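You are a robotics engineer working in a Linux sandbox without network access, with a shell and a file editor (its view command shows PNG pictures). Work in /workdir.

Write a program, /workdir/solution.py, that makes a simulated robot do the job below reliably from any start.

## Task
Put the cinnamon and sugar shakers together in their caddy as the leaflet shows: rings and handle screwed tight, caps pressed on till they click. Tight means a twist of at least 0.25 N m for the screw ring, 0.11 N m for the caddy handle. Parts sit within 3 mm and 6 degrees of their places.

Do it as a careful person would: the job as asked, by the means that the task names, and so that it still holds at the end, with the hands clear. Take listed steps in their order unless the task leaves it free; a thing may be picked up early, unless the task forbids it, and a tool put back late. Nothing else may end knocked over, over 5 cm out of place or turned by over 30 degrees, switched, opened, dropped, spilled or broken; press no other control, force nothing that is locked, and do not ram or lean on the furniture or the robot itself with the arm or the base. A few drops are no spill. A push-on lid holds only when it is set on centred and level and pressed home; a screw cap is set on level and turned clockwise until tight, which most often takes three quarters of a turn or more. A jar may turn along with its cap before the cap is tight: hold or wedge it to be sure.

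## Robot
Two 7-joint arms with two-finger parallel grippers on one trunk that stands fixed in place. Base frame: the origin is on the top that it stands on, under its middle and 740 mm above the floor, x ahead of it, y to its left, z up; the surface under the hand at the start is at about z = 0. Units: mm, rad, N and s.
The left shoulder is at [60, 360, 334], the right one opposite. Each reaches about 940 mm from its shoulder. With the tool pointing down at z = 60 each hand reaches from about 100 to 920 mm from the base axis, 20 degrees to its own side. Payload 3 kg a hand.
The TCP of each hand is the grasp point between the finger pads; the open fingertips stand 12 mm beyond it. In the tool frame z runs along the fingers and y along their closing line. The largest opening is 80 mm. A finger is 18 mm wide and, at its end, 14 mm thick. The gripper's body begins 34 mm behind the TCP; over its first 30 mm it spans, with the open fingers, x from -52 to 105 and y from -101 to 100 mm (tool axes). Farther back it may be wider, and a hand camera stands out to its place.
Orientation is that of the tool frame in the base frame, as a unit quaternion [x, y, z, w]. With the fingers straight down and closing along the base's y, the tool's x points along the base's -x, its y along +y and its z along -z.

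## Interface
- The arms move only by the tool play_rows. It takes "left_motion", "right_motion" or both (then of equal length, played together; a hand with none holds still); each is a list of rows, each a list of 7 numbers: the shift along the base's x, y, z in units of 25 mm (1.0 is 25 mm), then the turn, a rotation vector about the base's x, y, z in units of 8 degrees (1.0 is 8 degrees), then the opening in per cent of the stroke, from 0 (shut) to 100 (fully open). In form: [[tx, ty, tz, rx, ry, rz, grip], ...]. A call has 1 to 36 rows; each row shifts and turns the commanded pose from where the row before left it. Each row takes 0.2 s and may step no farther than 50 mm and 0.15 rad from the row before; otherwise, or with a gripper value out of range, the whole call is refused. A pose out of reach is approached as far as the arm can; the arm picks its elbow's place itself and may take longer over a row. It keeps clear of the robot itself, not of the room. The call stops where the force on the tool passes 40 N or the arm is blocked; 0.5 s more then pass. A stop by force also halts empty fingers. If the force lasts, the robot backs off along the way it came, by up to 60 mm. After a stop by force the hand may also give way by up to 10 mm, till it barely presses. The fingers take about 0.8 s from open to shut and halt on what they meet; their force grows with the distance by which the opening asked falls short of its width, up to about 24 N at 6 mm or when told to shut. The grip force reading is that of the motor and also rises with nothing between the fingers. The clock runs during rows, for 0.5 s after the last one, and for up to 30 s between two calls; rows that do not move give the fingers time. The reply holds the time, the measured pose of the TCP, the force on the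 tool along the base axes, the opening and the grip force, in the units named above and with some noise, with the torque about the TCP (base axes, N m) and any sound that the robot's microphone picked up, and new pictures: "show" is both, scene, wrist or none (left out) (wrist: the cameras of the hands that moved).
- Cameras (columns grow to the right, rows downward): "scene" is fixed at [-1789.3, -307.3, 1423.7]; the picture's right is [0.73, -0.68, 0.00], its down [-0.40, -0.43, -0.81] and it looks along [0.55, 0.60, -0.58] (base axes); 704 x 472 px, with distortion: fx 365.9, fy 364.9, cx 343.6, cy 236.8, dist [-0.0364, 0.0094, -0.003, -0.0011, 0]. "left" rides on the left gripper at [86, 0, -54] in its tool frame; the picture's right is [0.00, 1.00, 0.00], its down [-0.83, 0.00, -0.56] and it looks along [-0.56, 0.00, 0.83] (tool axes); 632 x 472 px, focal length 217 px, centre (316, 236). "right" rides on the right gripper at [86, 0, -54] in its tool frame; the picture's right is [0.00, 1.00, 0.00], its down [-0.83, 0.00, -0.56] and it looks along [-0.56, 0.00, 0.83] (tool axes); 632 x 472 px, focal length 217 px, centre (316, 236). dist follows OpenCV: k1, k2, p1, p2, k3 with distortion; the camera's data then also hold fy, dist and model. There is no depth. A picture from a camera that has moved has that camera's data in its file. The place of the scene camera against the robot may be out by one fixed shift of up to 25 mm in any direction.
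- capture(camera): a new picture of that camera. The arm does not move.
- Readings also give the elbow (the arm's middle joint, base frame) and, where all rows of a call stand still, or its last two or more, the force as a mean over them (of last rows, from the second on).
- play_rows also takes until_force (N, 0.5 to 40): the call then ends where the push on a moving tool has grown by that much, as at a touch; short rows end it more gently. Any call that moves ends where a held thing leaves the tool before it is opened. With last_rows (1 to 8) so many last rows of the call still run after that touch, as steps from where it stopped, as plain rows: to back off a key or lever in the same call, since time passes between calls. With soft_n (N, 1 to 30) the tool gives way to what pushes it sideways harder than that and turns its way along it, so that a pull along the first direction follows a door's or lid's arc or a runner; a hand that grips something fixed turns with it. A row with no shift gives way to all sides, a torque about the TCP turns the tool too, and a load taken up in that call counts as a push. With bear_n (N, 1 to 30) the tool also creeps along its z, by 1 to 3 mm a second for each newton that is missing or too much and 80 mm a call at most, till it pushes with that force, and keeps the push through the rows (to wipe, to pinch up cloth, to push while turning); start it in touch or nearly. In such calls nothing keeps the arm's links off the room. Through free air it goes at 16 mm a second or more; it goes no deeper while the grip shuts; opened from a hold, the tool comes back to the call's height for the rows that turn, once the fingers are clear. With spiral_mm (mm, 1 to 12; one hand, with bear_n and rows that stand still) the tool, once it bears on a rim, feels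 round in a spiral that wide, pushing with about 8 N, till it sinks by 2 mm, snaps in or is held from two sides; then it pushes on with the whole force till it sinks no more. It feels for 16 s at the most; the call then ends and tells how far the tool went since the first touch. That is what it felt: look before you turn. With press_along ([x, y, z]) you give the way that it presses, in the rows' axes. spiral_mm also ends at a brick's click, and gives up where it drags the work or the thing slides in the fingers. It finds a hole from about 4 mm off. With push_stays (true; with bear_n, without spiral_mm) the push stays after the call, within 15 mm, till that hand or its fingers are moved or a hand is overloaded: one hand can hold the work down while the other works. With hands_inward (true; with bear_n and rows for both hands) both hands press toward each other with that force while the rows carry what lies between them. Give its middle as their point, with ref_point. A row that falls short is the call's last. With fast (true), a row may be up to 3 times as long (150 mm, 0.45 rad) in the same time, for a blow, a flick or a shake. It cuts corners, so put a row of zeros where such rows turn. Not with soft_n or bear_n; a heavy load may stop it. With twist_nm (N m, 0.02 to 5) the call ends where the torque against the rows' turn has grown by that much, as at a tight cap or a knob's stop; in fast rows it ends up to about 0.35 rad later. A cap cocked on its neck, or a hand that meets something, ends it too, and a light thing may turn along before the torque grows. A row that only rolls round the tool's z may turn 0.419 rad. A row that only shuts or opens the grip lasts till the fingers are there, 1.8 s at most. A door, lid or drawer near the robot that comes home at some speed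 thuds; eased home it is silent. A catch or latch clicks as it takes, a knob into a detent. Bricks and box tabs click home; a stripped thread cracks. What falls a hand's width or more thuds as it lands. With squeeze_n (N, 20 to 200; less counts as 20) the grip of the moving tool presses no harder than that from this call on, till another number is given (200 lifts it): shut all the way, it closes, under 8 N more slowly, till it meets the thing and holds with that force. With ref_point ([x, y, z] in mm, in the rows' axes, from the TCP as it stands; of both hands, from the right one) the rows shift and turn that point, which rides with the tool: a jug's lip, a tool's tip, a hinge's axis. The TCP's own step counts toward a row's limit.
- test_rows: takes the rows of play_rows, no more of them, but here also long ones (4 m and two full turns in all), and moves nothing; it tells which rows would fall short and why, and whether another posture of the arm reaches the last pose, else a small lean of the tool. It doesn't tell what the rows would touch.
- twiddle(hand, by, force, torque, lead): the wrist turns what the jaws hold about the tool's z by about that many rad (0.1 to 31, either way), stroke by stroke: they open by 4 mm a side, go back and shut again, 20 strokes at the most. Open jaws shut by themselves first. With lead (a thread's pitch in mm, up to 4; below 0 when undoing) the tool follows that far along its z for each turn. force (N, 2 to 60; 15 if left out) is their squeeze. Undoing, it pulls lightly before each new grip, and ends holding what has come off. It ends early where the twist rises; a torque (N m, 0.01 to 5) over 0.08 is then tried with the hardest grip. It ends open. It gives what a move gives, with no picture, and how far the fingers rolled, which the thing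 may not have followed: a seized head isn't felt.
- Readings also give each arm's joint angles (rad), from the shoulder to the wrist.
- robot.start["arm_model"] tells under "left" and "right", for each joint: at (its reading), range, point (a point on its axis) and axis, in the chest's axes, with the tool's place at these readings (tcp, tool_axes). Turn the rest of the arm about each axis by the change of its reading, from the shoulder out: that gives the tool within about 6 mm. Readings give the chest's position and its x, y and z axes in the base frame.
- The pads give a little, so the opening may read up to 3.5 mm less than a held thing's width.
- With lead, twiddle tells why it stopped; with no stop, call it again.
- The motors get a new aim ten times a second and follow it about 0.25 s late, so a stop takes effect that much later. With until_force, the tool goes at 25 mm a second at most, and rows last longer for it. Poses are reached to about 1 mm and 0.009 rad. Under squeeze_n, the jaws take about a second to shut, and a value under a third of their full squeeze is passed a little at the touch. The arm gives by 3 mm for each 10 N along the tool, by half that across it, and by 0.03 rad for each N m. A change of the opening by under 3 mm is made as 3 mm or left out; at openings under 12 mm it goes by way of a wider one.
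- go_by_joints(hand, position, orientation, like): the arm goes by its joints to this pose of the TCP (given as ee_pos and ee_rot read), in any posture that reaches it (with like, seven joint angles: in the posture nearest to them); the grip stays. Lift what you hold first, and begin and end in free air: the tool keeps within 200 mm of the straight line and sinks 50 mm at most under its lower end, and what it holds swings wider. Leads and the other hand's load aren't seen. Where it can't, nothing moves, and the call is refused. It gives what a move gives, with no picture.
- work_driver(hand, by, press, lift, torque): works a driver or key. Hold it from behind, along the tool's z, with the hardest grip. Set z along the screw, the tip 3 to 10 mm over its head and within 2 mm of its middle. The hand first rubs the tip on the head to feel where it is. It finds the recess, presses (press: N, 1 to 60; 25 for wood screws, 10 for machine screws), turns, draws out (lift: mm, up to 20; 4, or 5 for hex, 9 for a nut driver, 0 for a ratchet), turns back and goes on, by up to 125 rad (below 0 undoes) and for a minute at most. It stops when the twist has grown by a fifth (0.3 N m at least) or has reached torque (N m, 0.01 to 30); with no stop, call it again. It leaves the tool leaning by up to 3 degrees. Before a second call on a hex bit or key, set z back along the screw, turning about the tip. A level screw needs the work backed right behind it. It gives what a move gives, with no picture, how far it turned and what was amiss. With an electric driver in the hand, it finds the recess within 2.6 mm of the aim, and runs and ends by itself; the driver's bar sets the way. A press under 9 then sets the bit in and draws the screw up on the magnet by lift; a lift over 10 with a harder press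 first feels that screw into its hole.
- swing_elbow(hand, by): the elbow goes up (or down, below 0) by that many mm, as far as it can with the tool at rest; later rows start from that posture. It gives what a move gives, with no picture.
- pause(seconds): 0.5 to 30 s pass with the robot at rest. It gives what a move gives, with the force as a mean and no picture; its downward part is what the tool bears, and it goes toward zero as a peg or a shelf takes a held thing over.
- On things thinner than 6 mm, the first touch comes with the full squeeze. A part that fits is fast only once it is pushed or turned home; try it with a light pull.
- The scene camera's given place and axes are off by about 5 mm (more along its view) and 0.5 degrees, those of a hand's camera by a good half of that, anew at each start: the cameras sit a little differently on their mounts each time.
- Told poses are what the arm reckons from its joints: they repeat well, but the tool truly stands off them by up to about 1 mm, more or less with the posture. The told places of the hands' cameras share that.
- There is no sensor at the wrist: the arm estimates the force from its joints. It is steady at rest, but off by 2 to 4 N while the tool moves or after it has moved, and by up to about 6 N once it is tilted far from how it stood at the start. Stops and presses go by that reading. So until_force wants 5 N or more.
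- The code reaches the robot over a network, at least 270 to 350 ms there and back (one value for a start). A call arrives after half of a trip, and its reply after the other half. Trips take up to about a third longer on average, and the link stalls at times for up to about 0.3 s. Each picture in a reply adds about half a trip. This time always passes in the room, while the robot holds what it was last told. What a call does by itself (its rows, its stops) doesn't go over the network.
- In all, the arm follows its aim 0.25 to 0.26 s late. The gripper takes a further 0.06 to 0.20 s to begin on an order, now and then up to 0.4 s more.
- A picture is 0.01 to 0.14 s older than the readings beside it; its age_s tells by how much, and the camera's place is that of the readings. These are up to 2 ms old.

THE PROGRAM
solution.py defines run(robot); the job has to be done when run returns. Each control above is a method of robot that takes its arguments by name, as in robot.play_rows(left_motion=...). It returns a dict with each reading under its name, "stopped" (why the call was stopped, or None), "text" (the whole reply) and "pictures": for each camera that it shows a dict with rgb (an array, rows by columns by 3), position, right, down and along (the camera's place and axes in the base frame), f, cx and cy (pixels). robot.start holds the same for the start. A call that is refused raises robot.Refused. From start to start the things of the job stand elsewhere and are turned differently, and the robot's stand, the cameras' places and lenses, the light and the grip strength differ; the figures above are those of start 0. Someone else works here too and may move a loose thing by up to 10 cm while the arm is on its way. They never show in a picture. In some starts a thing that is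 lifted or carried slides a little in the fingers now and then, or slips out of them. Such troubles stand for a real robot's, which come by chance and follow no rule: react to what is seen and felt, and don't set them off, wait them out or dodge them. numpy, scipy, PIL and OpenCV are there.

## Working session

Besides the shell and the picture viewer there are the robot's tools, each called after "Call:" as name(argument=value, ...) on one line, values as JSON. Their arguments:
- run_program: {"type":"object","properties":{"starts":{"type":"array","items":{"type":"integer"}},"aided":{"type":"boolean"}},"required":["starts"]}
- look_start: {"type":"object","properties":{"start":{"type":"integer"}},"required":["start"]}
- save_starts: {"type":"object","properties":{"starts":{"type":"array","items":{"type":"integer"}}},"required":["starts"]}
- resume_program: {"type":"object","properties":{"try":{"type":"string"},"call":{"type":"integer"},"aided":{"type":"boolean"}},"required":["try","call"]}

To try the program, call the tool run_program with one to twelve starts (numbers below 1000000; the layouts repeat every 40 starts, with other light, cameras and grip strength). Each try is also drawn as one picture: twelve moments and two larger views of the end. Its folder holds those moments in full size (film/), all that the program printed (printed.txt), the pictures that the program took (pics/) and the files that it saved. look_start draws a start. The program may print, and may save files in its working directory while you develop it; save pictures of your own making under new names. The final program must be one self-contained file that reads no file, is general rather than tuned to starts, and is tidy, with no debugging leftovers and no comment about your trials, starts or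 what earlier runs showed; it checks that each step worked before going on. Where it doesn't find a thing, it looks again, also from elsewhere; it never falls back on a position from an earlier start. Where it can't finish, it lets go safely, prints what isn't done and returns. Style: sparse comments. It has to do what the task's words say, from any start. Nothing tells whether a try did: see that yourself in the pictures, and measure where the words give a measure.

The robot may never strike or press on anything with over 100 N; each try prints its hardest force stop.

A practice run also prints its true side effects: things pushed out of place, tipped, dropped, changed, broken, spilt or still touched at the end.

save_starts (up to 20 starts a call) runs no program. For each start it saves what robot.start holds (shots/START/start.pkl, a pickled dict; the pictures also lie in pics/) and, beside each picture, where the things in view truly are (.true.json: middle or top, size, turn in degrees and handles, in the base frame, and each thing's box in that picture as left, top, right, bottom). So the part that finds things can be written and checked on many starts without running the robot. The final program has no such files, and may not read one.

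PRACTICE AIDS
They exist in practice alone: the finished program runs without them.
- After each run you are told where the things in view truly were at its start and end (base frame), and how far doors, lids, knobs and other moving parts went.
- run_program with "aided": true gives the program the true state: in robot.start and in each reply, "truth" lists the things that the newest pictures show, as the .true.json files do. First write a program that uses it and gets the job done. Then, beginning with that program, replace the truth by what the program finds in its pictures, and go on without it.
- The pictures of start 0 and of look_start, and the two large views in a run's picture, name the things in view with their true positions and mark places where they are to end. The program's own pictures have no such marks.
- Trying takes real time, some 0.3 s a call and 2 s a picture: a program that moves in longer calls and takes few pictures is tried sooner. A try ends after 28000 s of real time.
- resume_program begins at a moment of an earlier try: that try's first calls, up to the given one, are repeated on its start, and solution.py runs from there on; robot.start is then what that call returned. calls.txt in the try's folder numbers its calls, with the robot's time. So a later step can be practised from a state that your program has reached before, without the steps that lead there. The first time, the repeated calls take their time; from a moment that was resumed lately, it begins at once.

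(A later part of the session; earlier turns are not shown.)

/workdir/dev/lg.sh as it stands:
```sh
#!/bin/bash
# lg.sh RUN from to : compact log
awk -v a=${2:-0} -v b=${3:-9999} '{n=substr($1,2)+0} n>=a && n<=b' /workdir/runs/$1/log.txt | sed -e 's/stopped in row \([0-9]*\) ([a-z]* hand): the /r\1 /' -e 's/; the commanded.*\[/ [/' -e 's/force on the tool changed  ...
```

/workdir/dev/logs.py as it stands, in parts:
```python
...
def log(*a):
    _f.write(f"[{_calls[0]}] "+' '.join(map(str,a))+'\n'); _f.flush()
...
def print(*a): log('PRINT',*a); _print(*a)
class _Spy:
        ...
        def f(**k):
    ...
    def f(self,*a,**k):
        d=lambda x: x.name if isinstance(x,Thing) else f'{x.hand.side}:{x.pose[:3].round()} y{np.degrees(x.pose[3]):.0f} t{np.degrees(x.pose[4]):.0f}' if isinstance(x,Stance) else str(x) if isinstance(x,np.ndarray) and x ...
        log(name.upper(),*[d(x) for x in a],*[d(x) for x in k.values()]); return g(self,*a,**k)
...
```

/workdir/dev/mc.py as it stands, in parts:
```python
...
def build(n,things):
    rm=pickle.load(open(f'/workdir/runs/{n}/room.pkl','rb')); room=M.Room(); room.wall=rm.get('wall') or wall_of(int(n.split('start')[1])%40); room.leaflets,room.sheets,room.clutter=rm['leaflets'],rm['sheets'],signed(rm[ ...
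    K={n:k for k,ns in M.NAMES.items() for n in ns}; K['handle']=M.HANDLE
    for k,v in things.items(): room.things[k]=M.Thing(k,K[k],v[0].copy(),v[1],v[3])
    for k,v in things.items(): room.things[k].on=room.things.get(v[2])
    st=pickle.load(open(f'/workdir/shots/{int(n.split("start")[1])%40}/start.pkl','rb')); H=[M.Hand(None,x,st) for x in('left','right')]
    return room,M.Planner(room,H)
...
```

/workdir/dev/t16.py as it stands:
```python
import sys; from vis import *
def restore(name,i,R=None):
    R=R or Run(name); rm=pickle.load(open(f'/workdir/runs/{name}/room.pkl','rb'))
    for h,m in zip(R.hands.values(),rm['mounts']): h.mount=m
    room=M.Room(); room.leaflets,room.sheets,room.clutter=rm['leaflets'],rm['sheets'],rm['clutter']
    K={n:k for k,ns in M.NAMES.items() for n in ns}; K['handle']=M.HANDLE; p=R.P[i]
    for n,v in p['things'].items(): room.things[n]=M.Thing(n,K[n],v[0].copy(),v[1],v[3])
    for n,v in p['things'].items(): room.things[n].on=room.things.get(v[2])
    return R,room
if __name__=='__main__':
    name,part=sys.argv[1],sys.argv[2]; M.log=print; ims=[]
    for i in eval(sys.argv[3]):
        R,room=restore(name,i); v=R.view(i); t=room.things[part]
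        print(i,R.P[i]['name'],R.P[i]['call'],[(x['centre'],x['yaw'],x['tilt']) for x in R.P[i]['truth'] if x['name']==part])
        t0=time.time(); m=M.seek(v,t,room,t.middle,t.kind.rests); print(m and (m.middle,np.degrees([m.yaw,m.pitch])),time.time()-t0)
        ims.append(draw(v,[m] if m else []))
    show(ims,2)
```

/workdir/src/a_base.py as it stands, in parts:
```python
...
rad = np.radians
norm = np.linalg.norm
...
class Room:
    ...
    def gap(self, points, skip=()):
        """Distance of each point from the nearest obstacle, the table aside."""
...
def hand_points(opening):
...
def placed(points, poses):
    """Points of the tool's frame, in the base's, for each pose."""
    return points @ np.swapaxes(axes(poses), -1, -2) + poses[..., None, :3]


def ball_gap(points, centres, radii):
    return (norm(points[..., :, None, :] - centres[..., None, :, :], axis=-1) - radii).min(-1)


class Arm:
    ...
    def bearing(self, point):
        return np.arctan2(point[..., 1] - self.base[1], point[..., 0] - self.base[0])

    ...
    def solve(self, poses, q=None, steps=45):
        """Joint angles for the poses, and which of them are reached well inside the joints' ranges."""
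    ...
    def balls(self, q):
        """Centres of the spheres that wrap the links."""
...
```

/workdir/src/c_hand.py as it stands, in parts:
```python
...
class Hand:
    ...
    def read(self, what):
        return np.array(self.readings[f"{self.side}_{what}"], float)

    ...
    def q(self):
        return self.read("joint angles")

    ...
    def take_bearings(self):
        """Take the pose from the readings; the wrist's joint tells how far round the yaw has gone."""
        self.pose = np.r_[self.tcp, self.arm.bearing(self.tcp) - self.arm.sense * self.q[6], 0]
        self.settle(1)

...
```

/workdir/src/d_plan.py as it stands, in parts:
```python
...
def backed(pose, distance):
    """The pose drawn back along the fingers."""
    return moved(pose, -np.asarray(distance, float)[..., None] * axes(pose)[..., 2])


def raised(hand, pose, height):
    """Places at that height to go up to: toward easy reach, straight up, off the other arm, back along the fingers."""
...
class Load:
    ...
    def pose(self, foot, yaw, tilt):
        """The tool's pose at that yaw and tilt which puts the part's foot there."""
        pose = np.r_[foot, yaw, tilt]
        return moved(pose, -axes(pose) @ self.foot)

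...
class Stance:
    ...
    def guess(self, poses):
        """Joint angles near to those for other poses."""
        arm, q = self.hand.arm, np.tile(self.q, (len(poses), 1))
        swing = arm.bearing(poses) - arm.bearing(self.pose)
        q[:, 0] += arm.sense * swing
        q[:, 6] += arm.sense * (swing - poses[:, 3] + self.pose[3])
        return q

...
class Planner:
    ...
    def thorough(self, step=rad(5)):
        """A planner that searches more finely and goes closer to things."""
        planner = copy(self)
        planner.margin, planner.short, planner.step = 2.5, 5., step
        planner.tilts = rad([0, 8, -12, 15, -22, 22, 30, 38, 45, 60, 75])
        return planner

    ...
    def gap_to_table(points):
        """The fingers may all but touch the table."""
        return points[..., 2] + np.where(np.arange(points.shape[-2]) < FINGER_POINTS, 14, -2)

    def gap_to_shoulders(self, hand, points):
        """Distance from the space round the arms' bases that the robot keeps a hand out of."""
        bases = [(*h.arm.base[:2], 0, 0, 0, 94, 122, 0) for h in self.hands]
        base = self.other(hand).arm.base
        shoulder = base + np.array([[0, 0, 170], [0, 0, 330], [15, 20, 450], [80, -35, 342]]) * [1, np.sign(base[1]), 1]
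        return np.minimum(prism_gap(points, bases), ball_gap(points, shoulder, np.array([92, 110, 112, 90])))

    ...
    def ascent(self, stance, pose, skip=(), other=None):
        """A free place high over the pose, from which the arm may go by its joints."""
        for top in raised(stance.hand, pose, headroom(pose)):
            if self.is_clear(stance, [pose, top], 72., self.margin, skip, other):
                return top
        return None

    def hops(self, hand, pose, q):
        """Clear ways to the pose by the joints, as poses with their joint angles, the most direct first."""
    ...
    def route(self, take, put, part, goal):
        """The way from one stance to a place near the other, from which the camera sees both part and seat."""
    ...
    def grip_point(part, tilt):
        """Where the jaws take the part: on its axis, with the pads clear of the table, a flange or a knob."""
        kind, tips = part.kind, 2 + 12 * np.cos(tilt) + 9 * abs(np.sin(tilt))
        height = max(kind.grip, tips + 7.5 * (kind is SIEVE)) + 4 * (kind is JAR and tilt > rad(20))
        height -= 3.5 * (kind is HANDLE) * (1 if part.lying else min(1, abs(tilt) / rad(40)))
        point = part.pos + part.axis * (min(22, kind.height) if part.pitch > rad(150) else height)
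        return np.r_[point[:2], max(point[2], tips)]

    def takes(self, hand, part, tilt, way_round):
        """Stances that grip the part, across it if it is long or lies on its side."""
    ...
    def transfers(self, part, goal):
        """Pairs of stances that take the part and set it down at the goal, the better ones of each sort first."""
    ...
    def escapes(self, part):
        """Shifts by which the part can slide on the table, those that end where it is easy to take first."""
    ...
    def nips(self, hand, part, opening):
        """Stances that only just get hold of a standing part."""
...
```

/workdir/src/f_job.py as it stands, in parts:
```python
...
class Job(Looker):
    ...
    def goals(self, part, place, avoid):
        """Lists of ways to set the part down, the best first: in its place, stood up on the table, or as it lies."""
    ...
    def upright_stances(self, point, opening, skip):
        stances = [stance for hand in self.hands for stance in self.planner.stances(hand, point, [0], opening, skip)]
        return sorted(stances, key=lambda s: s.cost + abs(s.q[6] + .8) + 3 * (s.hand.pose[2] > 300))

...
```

View /workdir/runs/046_start191/film.png

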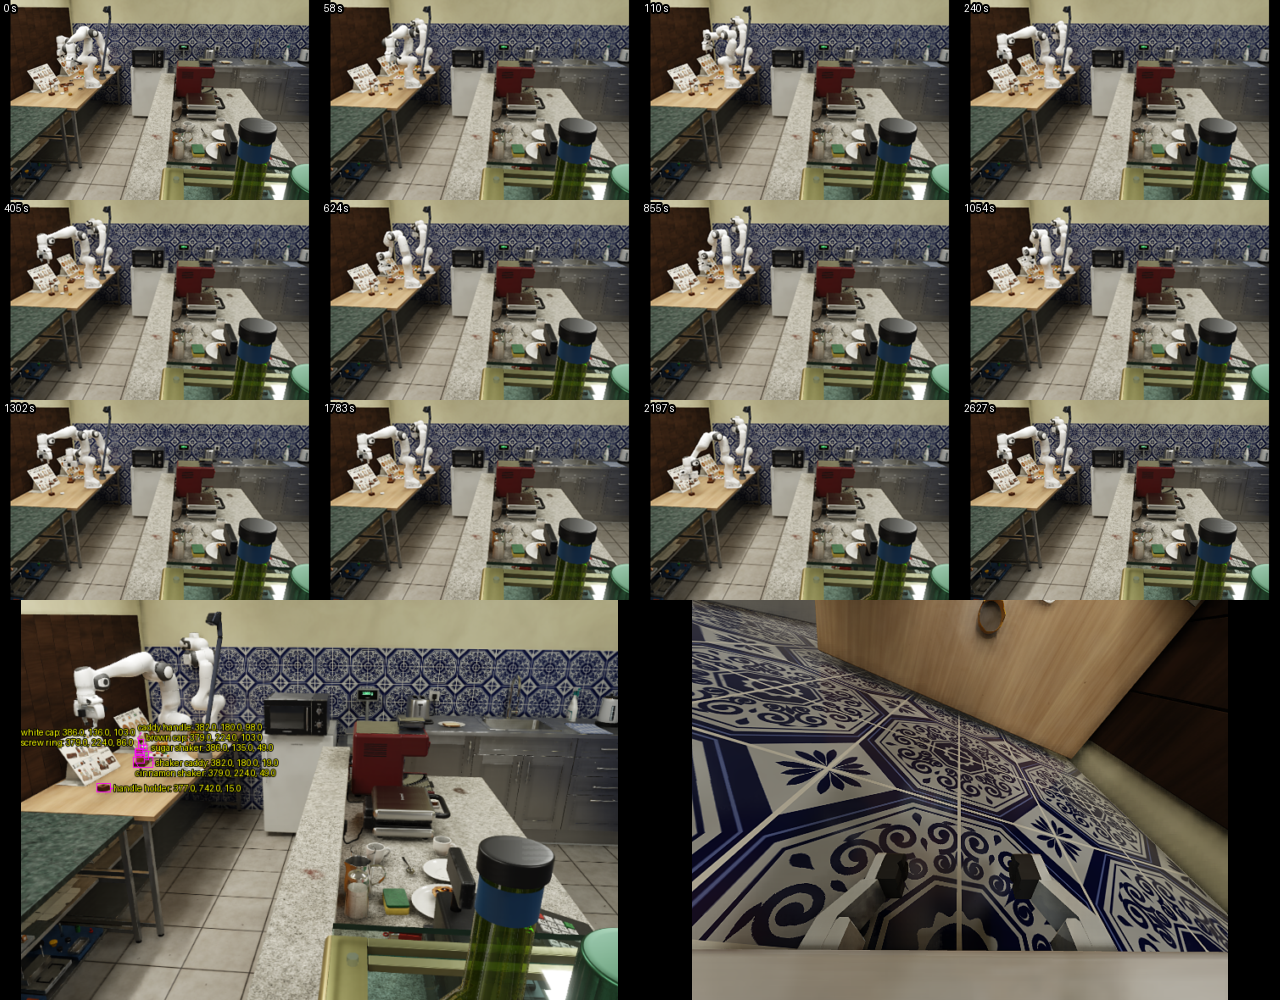

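```bash
cd /workdir && awk '/BRING brown cap/{c++} c>=1' runs/046_start187/log.txt | grep -v "pinpoint?\|seek" | head -24 | cut -c1-170; grep -n "OFF" runs/046_start187/log.txt | head -8 | cut -c1-140; echo; awk '/SCREW_HANDLE/{c++} c>=1' runs/046_start192/log.txt | grep -v "pinpoint?" | sed 's/REFUSED go_by_joints it found no way there; nothing moved/REF/' | cut -c1-200 | head -60 | tr '\n' ';'; echo; grep -c REFUSED runs/046_*/log.txt;  grep -c TEST runs/046_*/log.txt | tr '\n' ' '
```

```text
[335] BRING brown cap brown cap
[335] TAKE_STANCE right:[ 74. -79.  17.] y-33 t45  
[335] TAKE_STANCE left:[ 78. -81.  17.] y-33 t38  
[343] GRASP brown cap left:[ 78. -81.  17.] y-33 t38
[344] pinpoint brown cap 0.05 [ 68.19 -77.27   0.  ]
[344] FOLLOW  brown cap 
[344] found [  11.37 -116.17    0.  ] 0.78
[344] true brown cap [  10. -117.    0.] err [1.4 0.8 0. ] tilt 0 dyaw 0
[344] CLEAR_FOR brown cap brown cap 
[344] BRING brown cap 
[344] CLEAR_FOR brown cap brown cap 
[344] DRAG_OUT brown cap
[344] PRINT Trying again with the brown cap: the brown cap could not be brought to its place
[344] RECOVER
[346] CLEAR_FOR brown cap brown cap 
[346] BRING brown cap 
[346] CLEAR_FOR brown cap brown cap 
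[346] DRAG_OUT brown cap
[346] PRINT Trying again with the brown cap: the brown cap could not be brought to its place
[346] RECOVER
[348] CLEAR_FOR brown cap brown cap 
[348] BRING brown cap 
[348] CLEAR_FOR brown cap brown cap 
[348] DRAG_OUT brown cap
128:[184] OFF silver sieve [ 383. -234.   84.] err [-3.5  0.2  0. ] tilt 0 dyaw 0

[662] SCREW_HANDLE handle;[662] TAKE_STANCE right:[378. -60. 161.] y88 t0  ;[663] TAKE_STANCE right:[378. -60. 161.] y103 t0  ;[663] TAKE_STANCE right:[378. -60. 161.] y73 t0  ;[663] TAKE_STANCE right:[378. -60. 161.] y118 t0  ;[663] TAKE_STANCE right:[378. -60. 161.] y58 t0  ;[663] TAKE_STANCE right:[378. -60. 161.] y133 t0  ;[663] TAKE_STANCE right:[378. -60. 161.] y43 t0  ;[663] TAKE_STANCE right:[378. -60. 161.] y148 t0  ;[663] TAKE_STANCE right:[378. -60. 161.] y28 t0  ;[663] TAKE_STANCE right:[378. -60. 161.] y163 t0  ;[663] TAKE_STANCE right:[378. -60. 161.] y13 t0  ;[663] TAKE_STANCE right:[378. -60. 161.] y178 t0  ;[663] PRINT Trying again: no hand can get at the handle;[663] RECOVER;[663] SCREW_HANDLE handle;[663] TAKE_STANCE left:[378. -60. 161.] y-98 t0  ;[670] pinpoint handle 0.71 [379.27 -60.25  30.  ];[670] true handle [379. -59.  30.] err [ 0.3 -1.3  0. ] tilt 0 dyaw 0;[673] twiddle [378.6 -59.7 157.1] [ 0.1   0.3   0.81  2.29 -0.39  0.67 -3.14] 43.8 ['fingers rolled: 18.326', 'strokes: 7'];[674]    twiddle left [379.0, -60.2, 156.2] [2.8, 2.8, 0.9] the twist at the wrist rose to the torque asked for [];[674] twiddle [379.  -60.2 156.2] [ 0.14  0.29  0.77  2.3  -0.36  0.64 -2.49] 43.0 ['fingers rolled: 5.969', 'strokes: 4', 'stopped: the twist at the wrist rose to the torque asked for'];[678] more 0.26 [-1.8  8.8 13.2];[679] more 0.19 [-2.   7.5 13.6];[680] more 0.43 [-2.3  5.9 11.6];[681] released 0.49;[685] more 0.54 [ 0.9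  4.1 13.1];[686] released 0.43;[689] pinpoint handle 0.7 [379.38 -61.06  25.5 ];[689] OFF cinnamon shaker [388. -17.   8.] err [-1.4  3.7  0. ] tilt 0 dyaw 0;[689] OFF gold sieve [389. -17.  84.] err [-2.4  3.7 -0. ] tilt 0 dyaw 0;[689] OFF brown cap [389. -17.  95.] err [-2.4  3.7  1. ] tilt 0 dyaw 0;[689] OFF first ring [388. -17.  79.] err [-1.4  3.7 -0.5] tilt 0 dyaw 0;[689] true handle [379. -60.  26.] err [ 0.4 -1.1 -0.5] tilt 0 dyaw 0;[689] PRINT The shakers stand assembled in their caddy.;[692] cpu 773.1090912980001 MB 272;
runs/046_start184/log.txt:0
runs/046_start185/log.txt:0
runs/046_start186/log.txt:0
runs/046_start187/log.txt:0
runs/046_start188/log.txt:0
runs/046_start189/log.txt:0
runs/046_start190/log.txt:0
runs/046_start191/log.txt:0
runs/046_start192/log.txt:0
runs/046_start193/log.txt:0
runs/046_start184/log.txt:0 runs/046_start185/log.txt:0 runs/046_start186/log.txt:0 runs/046_start187/log.txt:0 runs/046_start188/log.txt:0 runs/046_start189/log.txt:0 runs/046_start190/log.txt:0 runs/046_start191/log.txt:0 runs/046_start192/log.txt:1 runs/046_start193/log.txt:0 
```

```bash
cd /workdir && dev/lg.sh 046_start192 625 663 190 | grep -v "pinpoint?\|touch\|TAKE_STANCE right:.378" | head -20; grep -E "BRING|TIGHTEN|DRAG|PRINT|TEST|OVERLOOK" runs/046_start192/log.txt | cut -c1-60 | tr '\n' ';'; cd dev; cat > t39.py <<'EOF'
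from mc import *
n='046_start192'
P_=pickle.load(open(f'/workdir/runs/{n}/log.pkl','rb')); p=[x for x in P_ if x['call']<=663][-1]
print(p['hand'],p['pose'][0],p['q'])
room,P=build(n,p['things']); h=P.hands[p['hand']=='right']
h.readings[h.side+'_joint angles']=p['q']; h.readings[h.side+'_ee_pos']=p['pose'][0]; h.readings[h.side+'_ee_rot']=M.Rotation.from_matrix(p['pose'][1]).as_quat(); h.take_bearings()
top=P.ascent(M.Stance(h,h.pose,h.q),h.pose); print(h.pose,top)
if top is None: top=M.raised(h,h.pose,400)[0]
q0=h.arm.solve(top[None],M.Stance(h,h.pose,h.q).guess(top[None]))[0][0]; h.readings[h.side+'_joint angles']=q0; h.pose=top
g=np.array([378,-60,335,1.5,0]); q=h.arm.solve(g[None])[0][0]; print(q0,q,len(list(P.hops(h,g,q))))
J=M.Job.__new__(M.Job); J.hands=P.hands; J.planner=P; hd=room.things['handle']
for s in J.upright_stances(hd.pos+131*M.UP,48.,[hd])[:14]: print(s.hand.side,s.pose,P.ascent(s,M.backed(s.pose,70.)))
EOF
python3 t39.py
```

```text
[626] press [ 372.1 -103.3 124.9] [-1.4 5. 14.9] [False, False]
[627] play_rows left [372.3, -103.4, 124.0] [-0.8, 5.8, 19.3] ['heard: snap']
[627] press [ 372.3 -103.4 124. ] [-0.8 5.8 19.3] [True, False]
[630] pinpoint white cap 0.72 [ 371.98 -102.34 96. ]
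[630] true white cap [ 371. -103. 95.] err [1. 0.7 1. ] tilt 0 dyaw 0
[630] BRING handle handle
[630] TAKE_STANCE right:[329. 272. 117.] y262 t0 
[638] GRASP handle right:[329. 272. 117.] y262 t0
[639] pinpoint handle 0.74 [328.87 271.43 5. ]
[639] true handle [328. 272. 5.] err [ 0.9 -0.6 0. ] tilt 0 dyaw 0
[642] DELIVER handle right:[379. -60. 142.] y223 t0 handle 
[645] load handle 0.53 [-0.03 0.43]
[645] pinpoint caddy 0.64 [379.07 -57.69 0. ]
[645] OFF gold sieve [387. -17. 84.] err [-0.4 3.7 -0. ] tilt 0 dyaw 0
[645] OFF brown cap [387. -17. 95.] err [-0.4 3.7 1. ] tilt 0 dyaw 0
[645] true handle [351. -86. 143.] err [-1. -1.1 -0.2] tilt 0 dyaw 0
[647] SLIP_OVER_STUD handle 
[662] pinpoint handle 0.66 [378.31 -59.7 30. ]
[662] true handle [379. -59. 30.] err [-0.7 -0.7 0. ] tilt 0 dyaw 0
[662] SCREW_HANDLE handle
[57] BRING caddy caddy;[74] BRING cinnamon shaker cinnamon shaker;[92] BRING sugar shaker sugar shaker;[113] BRING gold sieve gold sieve;[131] BRING silver sieve silver sieve;[149] BRING first ring first ring;[162] PRINT Trying again with the first ring: it slipped out;[164] OVERLOOK [329.43 154.07   7.5 ];[226] TEST right hand would fall short: row 1, 2, 3, 4, 5, 6;[226] DRAG_OUT first ring;[241] OVERLOOK [218.23  -5.31   0.  ];[246] DRAG_OUT first ring;[274] PRINT Trying again with the first ring: it slipped out;[276] OVERLOOK [219.93  -5.98  27.8 ];[428] BRING second ring second ring;[491] TIGHTEN first ring;[518] TIGHTEN second ring;[567] BRING brown cap brown cap;[599] BRING white cap white cap;[630] BRING handle handle;[663] PRINT Trying again: no hand can get at the handle;[689] PRINT The shakers stand assembled in their caddy.;right [378.7 -59.3 213.1] [-1.02  0.64  1.77  2.52 -0.81  0.95 -2.55]
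[378.7 -59.3 213.1   3.9   0. ] [378.7  -59.3  335.08   3.9    0.  ]
[-1.06  0.87  2.04  2.36 -0.78  1.36 -2.52] [ 0.76 -0.33  0.    2.42  0.    1.05 -0.74] 0
left [379.07 -57.69 161.    -1.7    0.  ] [379.07 -57.69 335.    -1.7    0.  ]
left [379.07 -57.69 161.    -1.97   0.  ] [379.07 -57.69 335.    -1.97   0.  ]
left [379.07 -57.69 161.    -1.44   0.  ] [379.07 -57.69 335.    -1.44   0.  ]
left [379.07 -57.69 161.    -2.23   0.  ] [379.07 -57.69 335.    -2.23   0.  ]
left [379.07 -57.69 161.    -1.18   0.  ] [379.07 -57.69 335.    -1.18   0.  ]
left [379.07 -57.69 161.    -2.49   0.  ] [379.07 -57.69 335.    -2.49   0.  ]
left [379.07 -57.69 161.    -0.92   0.  ] [379.07 -57.69 335.    -0.92   0.  ]
left [379.07 -57.69 161.    -2.75   0.  ] [379.07 -57.69 335.    -2.75   0.  ]
left [379.07 -57.69 161.    -0.66   0.  ] [379.07 -57.69 335.    -0.66   0.  ]
left [379.07 -57.69 161.    -3.01   0.  ] [379.07 -57.69 335.    -3.01   0.  ]
left [379.07 -57.69 161.    -0.39   0.  ] [379.07 -57.69 335.    -0.39   0.  ]
left [379.07 -57.69 161.    -3.27   0.  ] [379.07 -57.69 335.    -3.27   0.  ]
left [379.07 -57.69 161.    -0.13   0.  ] [379.07 -57.69 335.    -0.13   0.  ]
left [379.07 -57.69 161.    -3.54   0.  ] [379.07 -57.69 335.    -3.54   0.  ]
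```

```bash
cd /workdir/dev; cat > t40.py <<'EOF'
from mc import *
rows=[]
for d in sorted(glob.glob('/workdir/runs/04[56]_*')):
    n=os.path.basename(d); P_=pickle.load(open(d+'/log.pkl','rb'))
    for p in P_:
        if p['name'].startswith(('spot','inspect')):
            room,P=build(n,p['things']); h=P.hands[p['hand']=='right']; q=p['q']; b=h.arm.balls(q[None])[0]
            g=(np.minimum(room.gap(b),b[:,2])-M.Arm.RADII)[4:]
            rows.append((q[6],abs(q[2]),g.min()))
            if abs(q[2])>1 and g.min()<40: print(n,p['call'],p['name'],p['hand'],q,g.argmin()+4,g.min().round())
print(h.arm.low,h.arm.high)
R=np.array(rows)
for lo in np.arange(-3.8,2.4,.4):
    m=(R[:,0]>=lo)&(R[:,0]<lo+.4)
    if m.any(): print(round(lo,1),m.sum(),np.percentile(R[m,1],[50,90,100]),R[m,2].min().round())
EOF
python3 t40.py; grep TEST ../runs/046_start192/log.txt | cut -c1-330; ./lg.sh 046_start192 149 420 150 | grep -v "pinpoint?\|touch\|seek\|play_rows\|FOLLOW\|pinpoint\|CLEAR" | cut -c1-100 | head -70
```

```text
045_start177 176 spot first ring right [ 0.11  1.31  1.32  2.36 -1.59  0.95 -3.03] 11 15.0
[-2.86 -1.73 -2.86  0.1  -2.86 -0.58 -3.65] [2.86 1.73 2.86 3.04 2.86 3.12 2.08]
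-3.8 2 [0.99 1.47 1.59] 71.0
-3.4 2 [0.81 1.22 1.32] 15.0
-3.0 33 [0.46 1.23 1.37] 68.0
-2.6 25 [0.16 1.3  2.01] -8.0
-2.2 32 [0.31 1.52 1.83] 8.0
-1.8 42 [0.3  0.64 0.85] 55.0
-1.4 64 [0.08 0.36 0.66] 23.0
-1.0 121 [0.05 0.31 1.08] 33.0
-0.6 62 [0.06 0.32 1.59] -16.0
-0.2 136 [0.1  0.54 1.57] -0.0
0.2 189 [0.06 0.32 0.77] 11.0
0.6 54 [0.12 0.43 1.6 ] 8.0
1.0 29 [0.08 0.24 0.5 ] 13.0
1.4 5 [0.36 0.87 0.88] 44.0
[226] TEST right hand would fall short: row 1, 2, 3, 4, 5, 6, 7, 8 (row 1: joint 1 at its end (1 is at the shoulder); short by 72.0 mm and 0.0 rad; another posture of the arm reaches the last pose)
[149] true silver sieve [ 371. -103. 84.] err [ 0.5 -0.6 0. ] tilt 0 dyaw 0
[149] BRING first ring first ring
[149] TAKE_STANCE right:[173. 252. 17.] y275 t30 
[155] GRASP first ring right:[173. 252. 17.] y275 t30
[156] true first ring [172. 252. 0.] err [ 0.4 -0.9 0. ] tilt 0 dyaw 0
[159] DELIVER first ring right:[387. -16. 100.] y76 t30 first ring 
[162] PRINT Trying again with the first ring: it slipped out of the fingers
[162] RECOVER
[164] OVERLOOK [329.43 154.07 7.5 ]
[164] TAKE_STANCE right:[329. 154. 205.] y77 t0 
[169] found [362.84 141.42 0. ] 0.65
[169] TAKE_STANCE right:[363. 141. 14.] y44 t0 
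[174] GRASP first ring right:[363. 141. 14.] y44 t0
[175] OFF first ring [362. 142. 0.] err [ 1.6 -0.6 15. ] tilt 180 dyaw 0
[178] DELIVER first ring right:[240. 60. 14.] y52 t0 first ring 
[186] OFF first ring [239. 60. 0.] err [ 0.1 -0.3 15. ] tilt 180 dyaw 0
[186] TAKE_STANCE right:[243. 62. 16.] y212 t-22 
[191] GRASP first ring right:[243. 62. 16.] y212 t-22
[192] OFF first ring [239. 60. 0.] err [ 0.9 0.6 15. ] tilt 180 dyaw 0
[195] DELIVER first ring right:[225. 1. 35.] y80 t60 first ring 
[204] OFF first ring [229. -6. -11.] err [ 2.5 7.6 38.8] tilt 90 dyaw 0
[204] TAKE_STANCE left:[229. -14. 33.] y-100 t55 
[204] TAKE_STANCE left:[229. -14. 33.] y-100 t55 
[204] TAKE_STANCE right:[229. -13. 33.] y80 t0 
[209] GRASP first ring right:[229. -13. 33.] y80 t0
[210] OFF first ring [229. -6. -11.] err [ 1.9 7.9 38.8] tilt 90 dyaw 0
[213] DELIVER first ring right:[223. -14. 33.] y80 t0 first ring 
[221] OFF first ring [255. -12. -10.] err [ 2.2 7.7 37.8] tilt 90 dyaw 0
[221] TAKE_STANCE right:[255. -19. 33.] y260 t8 
[221] TAKE_STANCE right:[254. -20. 33.] y260 t15 
[226] TEST right hand would fall short: row 1, 2, 3, 4, 5, 6, 7, 8 (row 1: joint 1 at its end (1 is 
[226] DRAG_OUT first ring
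[226] TAKE_STANCE left:[305. -21. 51.] y-182 t20 
[234] OFF first ring [255. -12. -10.] err [ 2.1 7.5 37.8] tilt 90 dyaw 0
[241] OFF first ring [179. -2. -10.] err [40.8 4. 10. ] tilt 90 dyaw 0
[241] OVERLOOK [218.23 -5.31 0. ]
[241] TAKE_STANCE left:[218. -5. 205.] y-52 t0 
[246] DRAG_OUT first ring
[246] TAKE_STANCE left:[130. 4. 51.] y-184 t-20 
[251] OFF first ring [179. -2. -10.] err [-0.2 7.1 37.8] tilt 90 dyaw 0
[258] OFF first ring [219. -4. -9.] err [-8.2 7.7 9. ] tilt 90 dyaw 0
[258] TAKE_STANCE left:[209. -11. 19.] y-95 t0 
[263] GRASP first ring left:[209. -11. 19.] y-95 t0
[264] OFF first ring [219. -4. -9.] err [ 2.2 4.9 36.8] tilt 90 dyaw 0
[264] TAKE_STANCE left:[220. -15. 33.] y-95 t55 
[264] TAKE_STANCE left:[220. -15. 33.] y-95 t55 
[264] TAKE_STANCE left:[220. -14. 33.] y-95 t0 
[269] GRASP first ring left:[220. -14. 33.] y-95 t0
[270] OFF first ring [219. -4. -9.] err [ 2.1 6.2 36.8] tilt 90 dyaw 0
[273] DELIVER first ring left:[224. -14. 33.] y-95 t0 first ring 
[274] PRINT Trying again with the first ring: it slipped out of the fingers
[274] RECOVER
[276] OVERLOOK [219.93 -5.98 27.8 ]
[276] TAKE_STANCE left:[220. -6. 205.] y-51 t0 
[281] TAKE_STANCE left:[250. 17. 33.] y-238 t8 
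[286] GRASP first ring left:[250. 17. 33.] y-238 t8
[287] OFF first ring [246. 24. -11.] err [-4.5 6.1 38.8] tilt 90 dyaw 0
[290] DELIVER first ring left:[240. 45. 33.] y-269 t8 first ring 
[298] OFF first ring [247. 50. -11.] err [ 0.2 8. 38.8] tilt 90 dyaw 0
[298] TAKE_STANCE right:[248. 44. 33.] y93 t0 
[306] GRASP first ring right:[248. 44. 33.] y93 t0
[307] OFF first ring [247. 50. -11.] err [ 0.3 8.2 38.8] tilt 90 dyaw 0
[310] DELIVER first ring right:[242. 46. 33.] y97 t0 first ring 
[318] OFF first ring [247. 52. -11.] err [-0.8 8.2 38.8] tilt 90 dyaw 0
[318] TAKE_STANCE right:[248. 46. 33.] y96 t0 
[323] GRASP first ring right:[248. 46. 33.] y96 t0
[324] OFF first ring [247. 52. -11.] err [-0.7 8.4 38.8] tilt 90 dyaw 0
[327] DELIVER first ring right:[242. 46. 33.] y97 t0 first ring 
[335] OFF first ring [247. 54. -9.] err [-0.3 7.4 36.8] tilt 90 dyaw 0
[335] TAKE_STANCE right:[248. 47. 33.] y96 t0 
```

```bash
cd /workdir/dev; ./lg.sh 046_start192 335 420 150 | grep "DELIVER\|GRASP" | cut -c1-100; grep -h "tilt 180\|tilt 90\|tilt 11" ../runs/04[256]*/log.txt | awk '{print $3,$4,$(NF-2)}' | sort | uniq -c; for f in ../runs/03[35]*/log.txt ../runs/04[256]*/log.txt; do grep "slipped" $f | sed 's/.*with the //;s/:.*//' ; done | sort | uniq -c; ls ../runs/03[35]*/room.pkl ../runs/04[256]*/room.pkl | wc -l
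```

```text
[340] GRASP first ring right:[248. 47. 33.] y96 t0
[344] DELIVER first ring right:[242. 46. 33.] y97 t0 first ring 
[360] GRASP first ring left:[203. 40. 33.] y-83 t55
[364] DELIVER first ring left:[242. 58. 21.] y-229 t-27 first ring 
[381] GRASP first ring right:[239. 61. 14.] y52 t0
[385] DELIVER first ring right:[387. -16. 98.] y31 t0 first ring 
      3 first ring 180
     18 first ring 90
      1 handle [336. 90
      3 caddy
      1 cinnamon shaker
      6 first ring
      2 second ring
      2 sugar shaker
41
```

```bash
cd /workdir/dev; cat > t41.py <<'EOF'
from mc import *
n='046_start187'
P_=pickle.load(open(f'/workdir/runs/{n}/log.pkl','rb')); room,P=build(n,P_[-1]['things']); t=room.things['brown cap']; t.pos=np.array([11.,-116,0]); T=P.thorough()
for h in P.hands:
  for tl in (-45,-22,0,22,45,60,75):
    pt=T.grip_point(t,M.rad(tl)); arm=h.arm; b=arm.bearing(pt)
    poses=np.array([[*pt,b-arm.sense*w,M.rad(tl)] for w in np.arange(M.rad(-225),M.rad(135),M.rad(5))]); q,ok=arm.solve(poses)
    pts,balls=M.placed(M.hand_points(61.),poses),arm.balls(q); lo=balls[:,4:]
    G=np.stack([room.gap(pts,[t]).min(1),T.gap_to_shoulders(h,pts).min(1),T.gap_to_table(pts).min(1),(room.gap(lo)-M.Arm.RADII[4:]).min(1),(T.gap_to_shoulders(h,lo)-M.Arm.RADII[4:]).min(1),M.ball_gap(pts,balls[:,:4],M.Arm.RADII[:4]).min(1)],1)
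    i=np.where(ok,G.min(1),G.min(1)-1000).argmax(); print(h.side,tl,ok.sum(),round(np.degrees(poses[i,3])),G[i].round(),q[i])
EOF
python3 t41.py
```

```text
left -45 42 -301 [ 19.  -4. -29. -14.  24. 436.] [ 1.3   0.86  0.51  1.8  -0.59  1.45 -3.09]
left -22 66 -231 [ 21.  42.  16. -22.  31. 400.] [ 1.44  0.55  0.17  2.22  0.25  0.7  -2.65]
left 0 72 -321 [ -6.  57.  16. -47.  98. 353.] [ 0.75  0.72  0.78  2.32 -1.12  0.54 -3.16]
left 22 72 -296 [-10.  84.  16. -13. 152. 338.] [ 1.59  0.58 -0.12  2.51 -0.74 -0.38 -2.91]
left 45 59 -31 [  6.   3.   6.  23.  34. 404.] [1.41 0.66 0.07 2.06 0.66 1.06 0.42]
left 60 59 -31 [  4.  -3. -12.  33.   9. 404.] [1.35 0.79 0.06 1.89 0.7  1.35 0.38]
left 75 60 -161 [  2.  50. -29. -19. 127. 375.] [ 1.86  0.96  0.15  1.7  -0.88  1.72 -0.29]
right -45 37 156 [ -1.  16. -29.  57.  61. 146.] [ 1.69  0.29 -0.24  2.94  1.92  0.88 -3.22]
right -22 37 146 [  0.  39.  16. -12.  74. 142.] [ 2.05  0.24 -0.22  2.89  2.3   0.4  -3.01]
right 0 8 316 [  1.  91.  16.  17.  51. 169.] [ 2.28  0.42 -0.74  2.97 -1.11 -0.31 -2.85]
right 22 54 231 [ 16.  37.  16.  32.  78. 142.] [ 1.06  0.27  0.6   2.91 -2.18  0.5  -0.24]
right 45 54 226 [ 16.  16.   6.  27.  61. 146.] [ 1.72  0.3   0.35  2.94 -1.93  0.91  0.06]
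right 60 55 201 [  1.  48. -12.  56.  76. 201.] [ 1.83  0.49  0.41  2.75 -1.37  1.22  0.12]
right 75 59 201 [  4.  48. -29.  36.  85. 227.] [ 1.88  0.7   0.45  2.62 -1.29  1.55  0.2 ]
```

```bash
cd /workdir/dev; cat > t41.py <<'EOF'
from mc import *
n='046_start187'
P_=pickle.load(open(f'/workdir/runs/{n}/log.pkl','rb')); room,P=build(n,P_[-1]['things']); t=room.things['brown cap']; t.pos=np.array([11.,-116,0]); T=P.thorough()
for tl in T.tilts:
    for h in P.hands:
        k=T.takes(h,t,tl,1)
        if k: print(h.side,round(np.degrees(tl)),[(round(np.degrees(s.pose[3])),round(s.cost),T.ascent(s,M.backed(s.pose,70.)) is not None) for s in k],k[0].q)
J=M.Job.__new__(M.Job); J.planner=P
for g in J.goals(t,None,())[0][:2]:
    print(g.pos,[(tk.hand.side,tk.pose[3:],pt.pose[3],T.route(tk,pt,t,g) is not None) for _,tk,pt in islice(T.transfers(t,g),16)])
print([(s.hand.side,s.pose) for h in P.hands for s in T.nips(h,t,61.)][:5],T.escapes(t)[:8])
h=P.hands[1]; pose=np.r_[T.grip_point(t,M.rad(22)),M.rad(231),M.rad(22)]; q,ok=h.arm.solve(pose[None]); print(q,ok,h.arm.solve(M.backed(pose,70.)[None],q,steps=14),h.arm.solve(M.backed(pose,70.)[None]))
EOF
python3 t41.py
```

```text
right 45 [(211, 8, False), (206, 10, True)] [ 1.75  0.32  0.35  2.89 -1.63  0.89  0.05]
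[240. -60.   0.] [('right', array([3.69, 0.79]), np.float64(1.030841544218962), False), ('right', array([3.6 , 0.79]), np.float64(1.030841544218962), False)]
[240.   0.   0.] [('right', array([3.69, 0.79]), np.float64(1.107553158621458), False), ('right', array([3.6 , 0.79]), np.float64(1.107553158621458), False)]
[('left', array([  27.2 , -123.85,   16.89,   -0.45,    0.52])), ('right', array([   2.46, -121.21,   16.85,    3.69,    0.79])), ('right', array([   2.04, -120.44,   16.85,    3.6 ,    0.79])), ('right', array([  -0.95, -123.29,   16.85,    3.69,    0.79])), ('right', array([  -1.54, -122.22,   16.85,    3.6 ,    0.79]))] [array([ 56.3 , -32.49,   0.  ]), array([65.  ,  0.01,  0.  ]), array([ 32.51, -56.29,   0.  ]), array([ 15.  , -25.98,   0.  ]), array([ 25.98, -15.  ,   0.  ]), array([56.29, 32.51,  0.  ]), array([30.,  0.,  0.]), array([-56.29, -32.51,   0.  ])]
[[ 1.09  0.27  0.58  2.91 -2.17  0.5  -0.23]] [ True] (array([[ 1.08, -0.22,  0.72,  3.04, -1.72,  0.16, -0.53]]), array([False])) (array([[ 0.78, -0.29,  1.04,  3.04, -1.75,  0.06, -0.46]]), array([False]))
```

```bash
cd /workdir/dev; cat > t42.py <<'EOF'
from mc import *
import re
for d in sorted(glob.glob('/workdir/runs/03[35]_*')+glob.glob('/workdir/runs/04[256]_*')):
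    if not os.path.exists(d+'/room.pkl'): continue
    P_=pickle.load(open(d+'/log.pkl','rb')); L=open(d+'/log.txt').read().splitlines(); out=[]
    for i,l in enumerate(L):
        m=re.search(r'pinpoint (.*) (0\.\d+) \[(.*)\]',l)
        if m and float(m[2])<.42 and any(k in L[i-2]+L[i-3] for k in('GRASP','load')):
            a=np.array(L[i-1].split('[')[2][:-1].split(),float); f=next((x for x in L[i+1:i+6] if 'found' in x or 'pinpoint ' in x),None)
            b=np.array(f.split('[')[2].split(']')[0].split(),float) if f else a*np.nan
            out.append((l.split(']')[0][1:],m[1],a[:2].round().tolist(),M.norm((b-a)[:2]).round().item()))
        if 'doubt' in l: out.append(l)
    print(os.path.basename(d),out[:4])
EOF
python3 t42.py | grep -v "\[\]$"
```

```text
033_start0 ['[93] doubt sugar shaker 0.29 59', ('428', 'caddy', [408.0, 99.0], 6.0)]
033_start16 ['[88] doubt holder 0.26 84']
035_start120 [('98', 'sugar shaker', [239.0, 213.0], 81.0)]
035_start121 [('226', 'second ring', [269.0, -20.0], 51.0), '[368] doubt caddy 0.29 59']
035_start122 [('60', 'caddy', [316.0, -64.0], 66.0)]
035_start124 ['[392] doubt caddy 0.3 135']
035_start125 ['[150] doubt first ring 0.3 98', ('385', 'white cap', [200.0, 1.0], 65.0)]
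035_start128 [('480', 'handle', [167.0, 228.0], nan), ('530', 'handle', [167.0, 228.0], nan), ('580', 'handle', [167.0, 228.0], nan), ('630', 'handle', [167.0, 228.0], nan)]
042_start130 ['[190] doubt caddy 0.21 56']
042_start131 [('102', 'sugar shaker', [322.0, 729.0], 58.0)]
042_start132 ['[72] doubt sugar shaker 0.29 84']
042_start137 [('100', 'sugar shaker', [346.0, 343.0], nan)]
042_start140 ['[366] doubt caddy 0.28 78', '[431] doubt caddy 0.27 95']
045_start166 ['[119] doubt caddy 0.16 60', ('143', 'sugar shaker', [414.0, -4.0], 49.0)]
045_start170 ['[152] doubt silver sieve 0.3 186']
045_start172 ['[126] doubt second ring 0.11 60']
045_start174 [('104', 'gold sieve', [78.0, 212.0], 60.0), '[371] doubt caddy 0.26 119']
045_start175 ['[337] doubt holder 0.28 80', ('468', 'handle', [307.0, 498.0], nan)]
045_start176 [('178', 'silver sieve', [191.0, -276.0], 72.0)]
046_start184 ['[233] doubt caddy 0.25 60']
046_start187 [('344', 'brown cap', [74.0, -79.0], 73.0)]
046_start188 [('96', 'sugar shaker', [469.0, 218.0], 71.0)]
046_start190 [('117', 'caddy', [319.0, 0.0], 77.0)]
046_start192 [('264', 'first ring', [211.0, 4.0], nan)]
046_start193 ['[174] doubt caddy 0.29 58']
```

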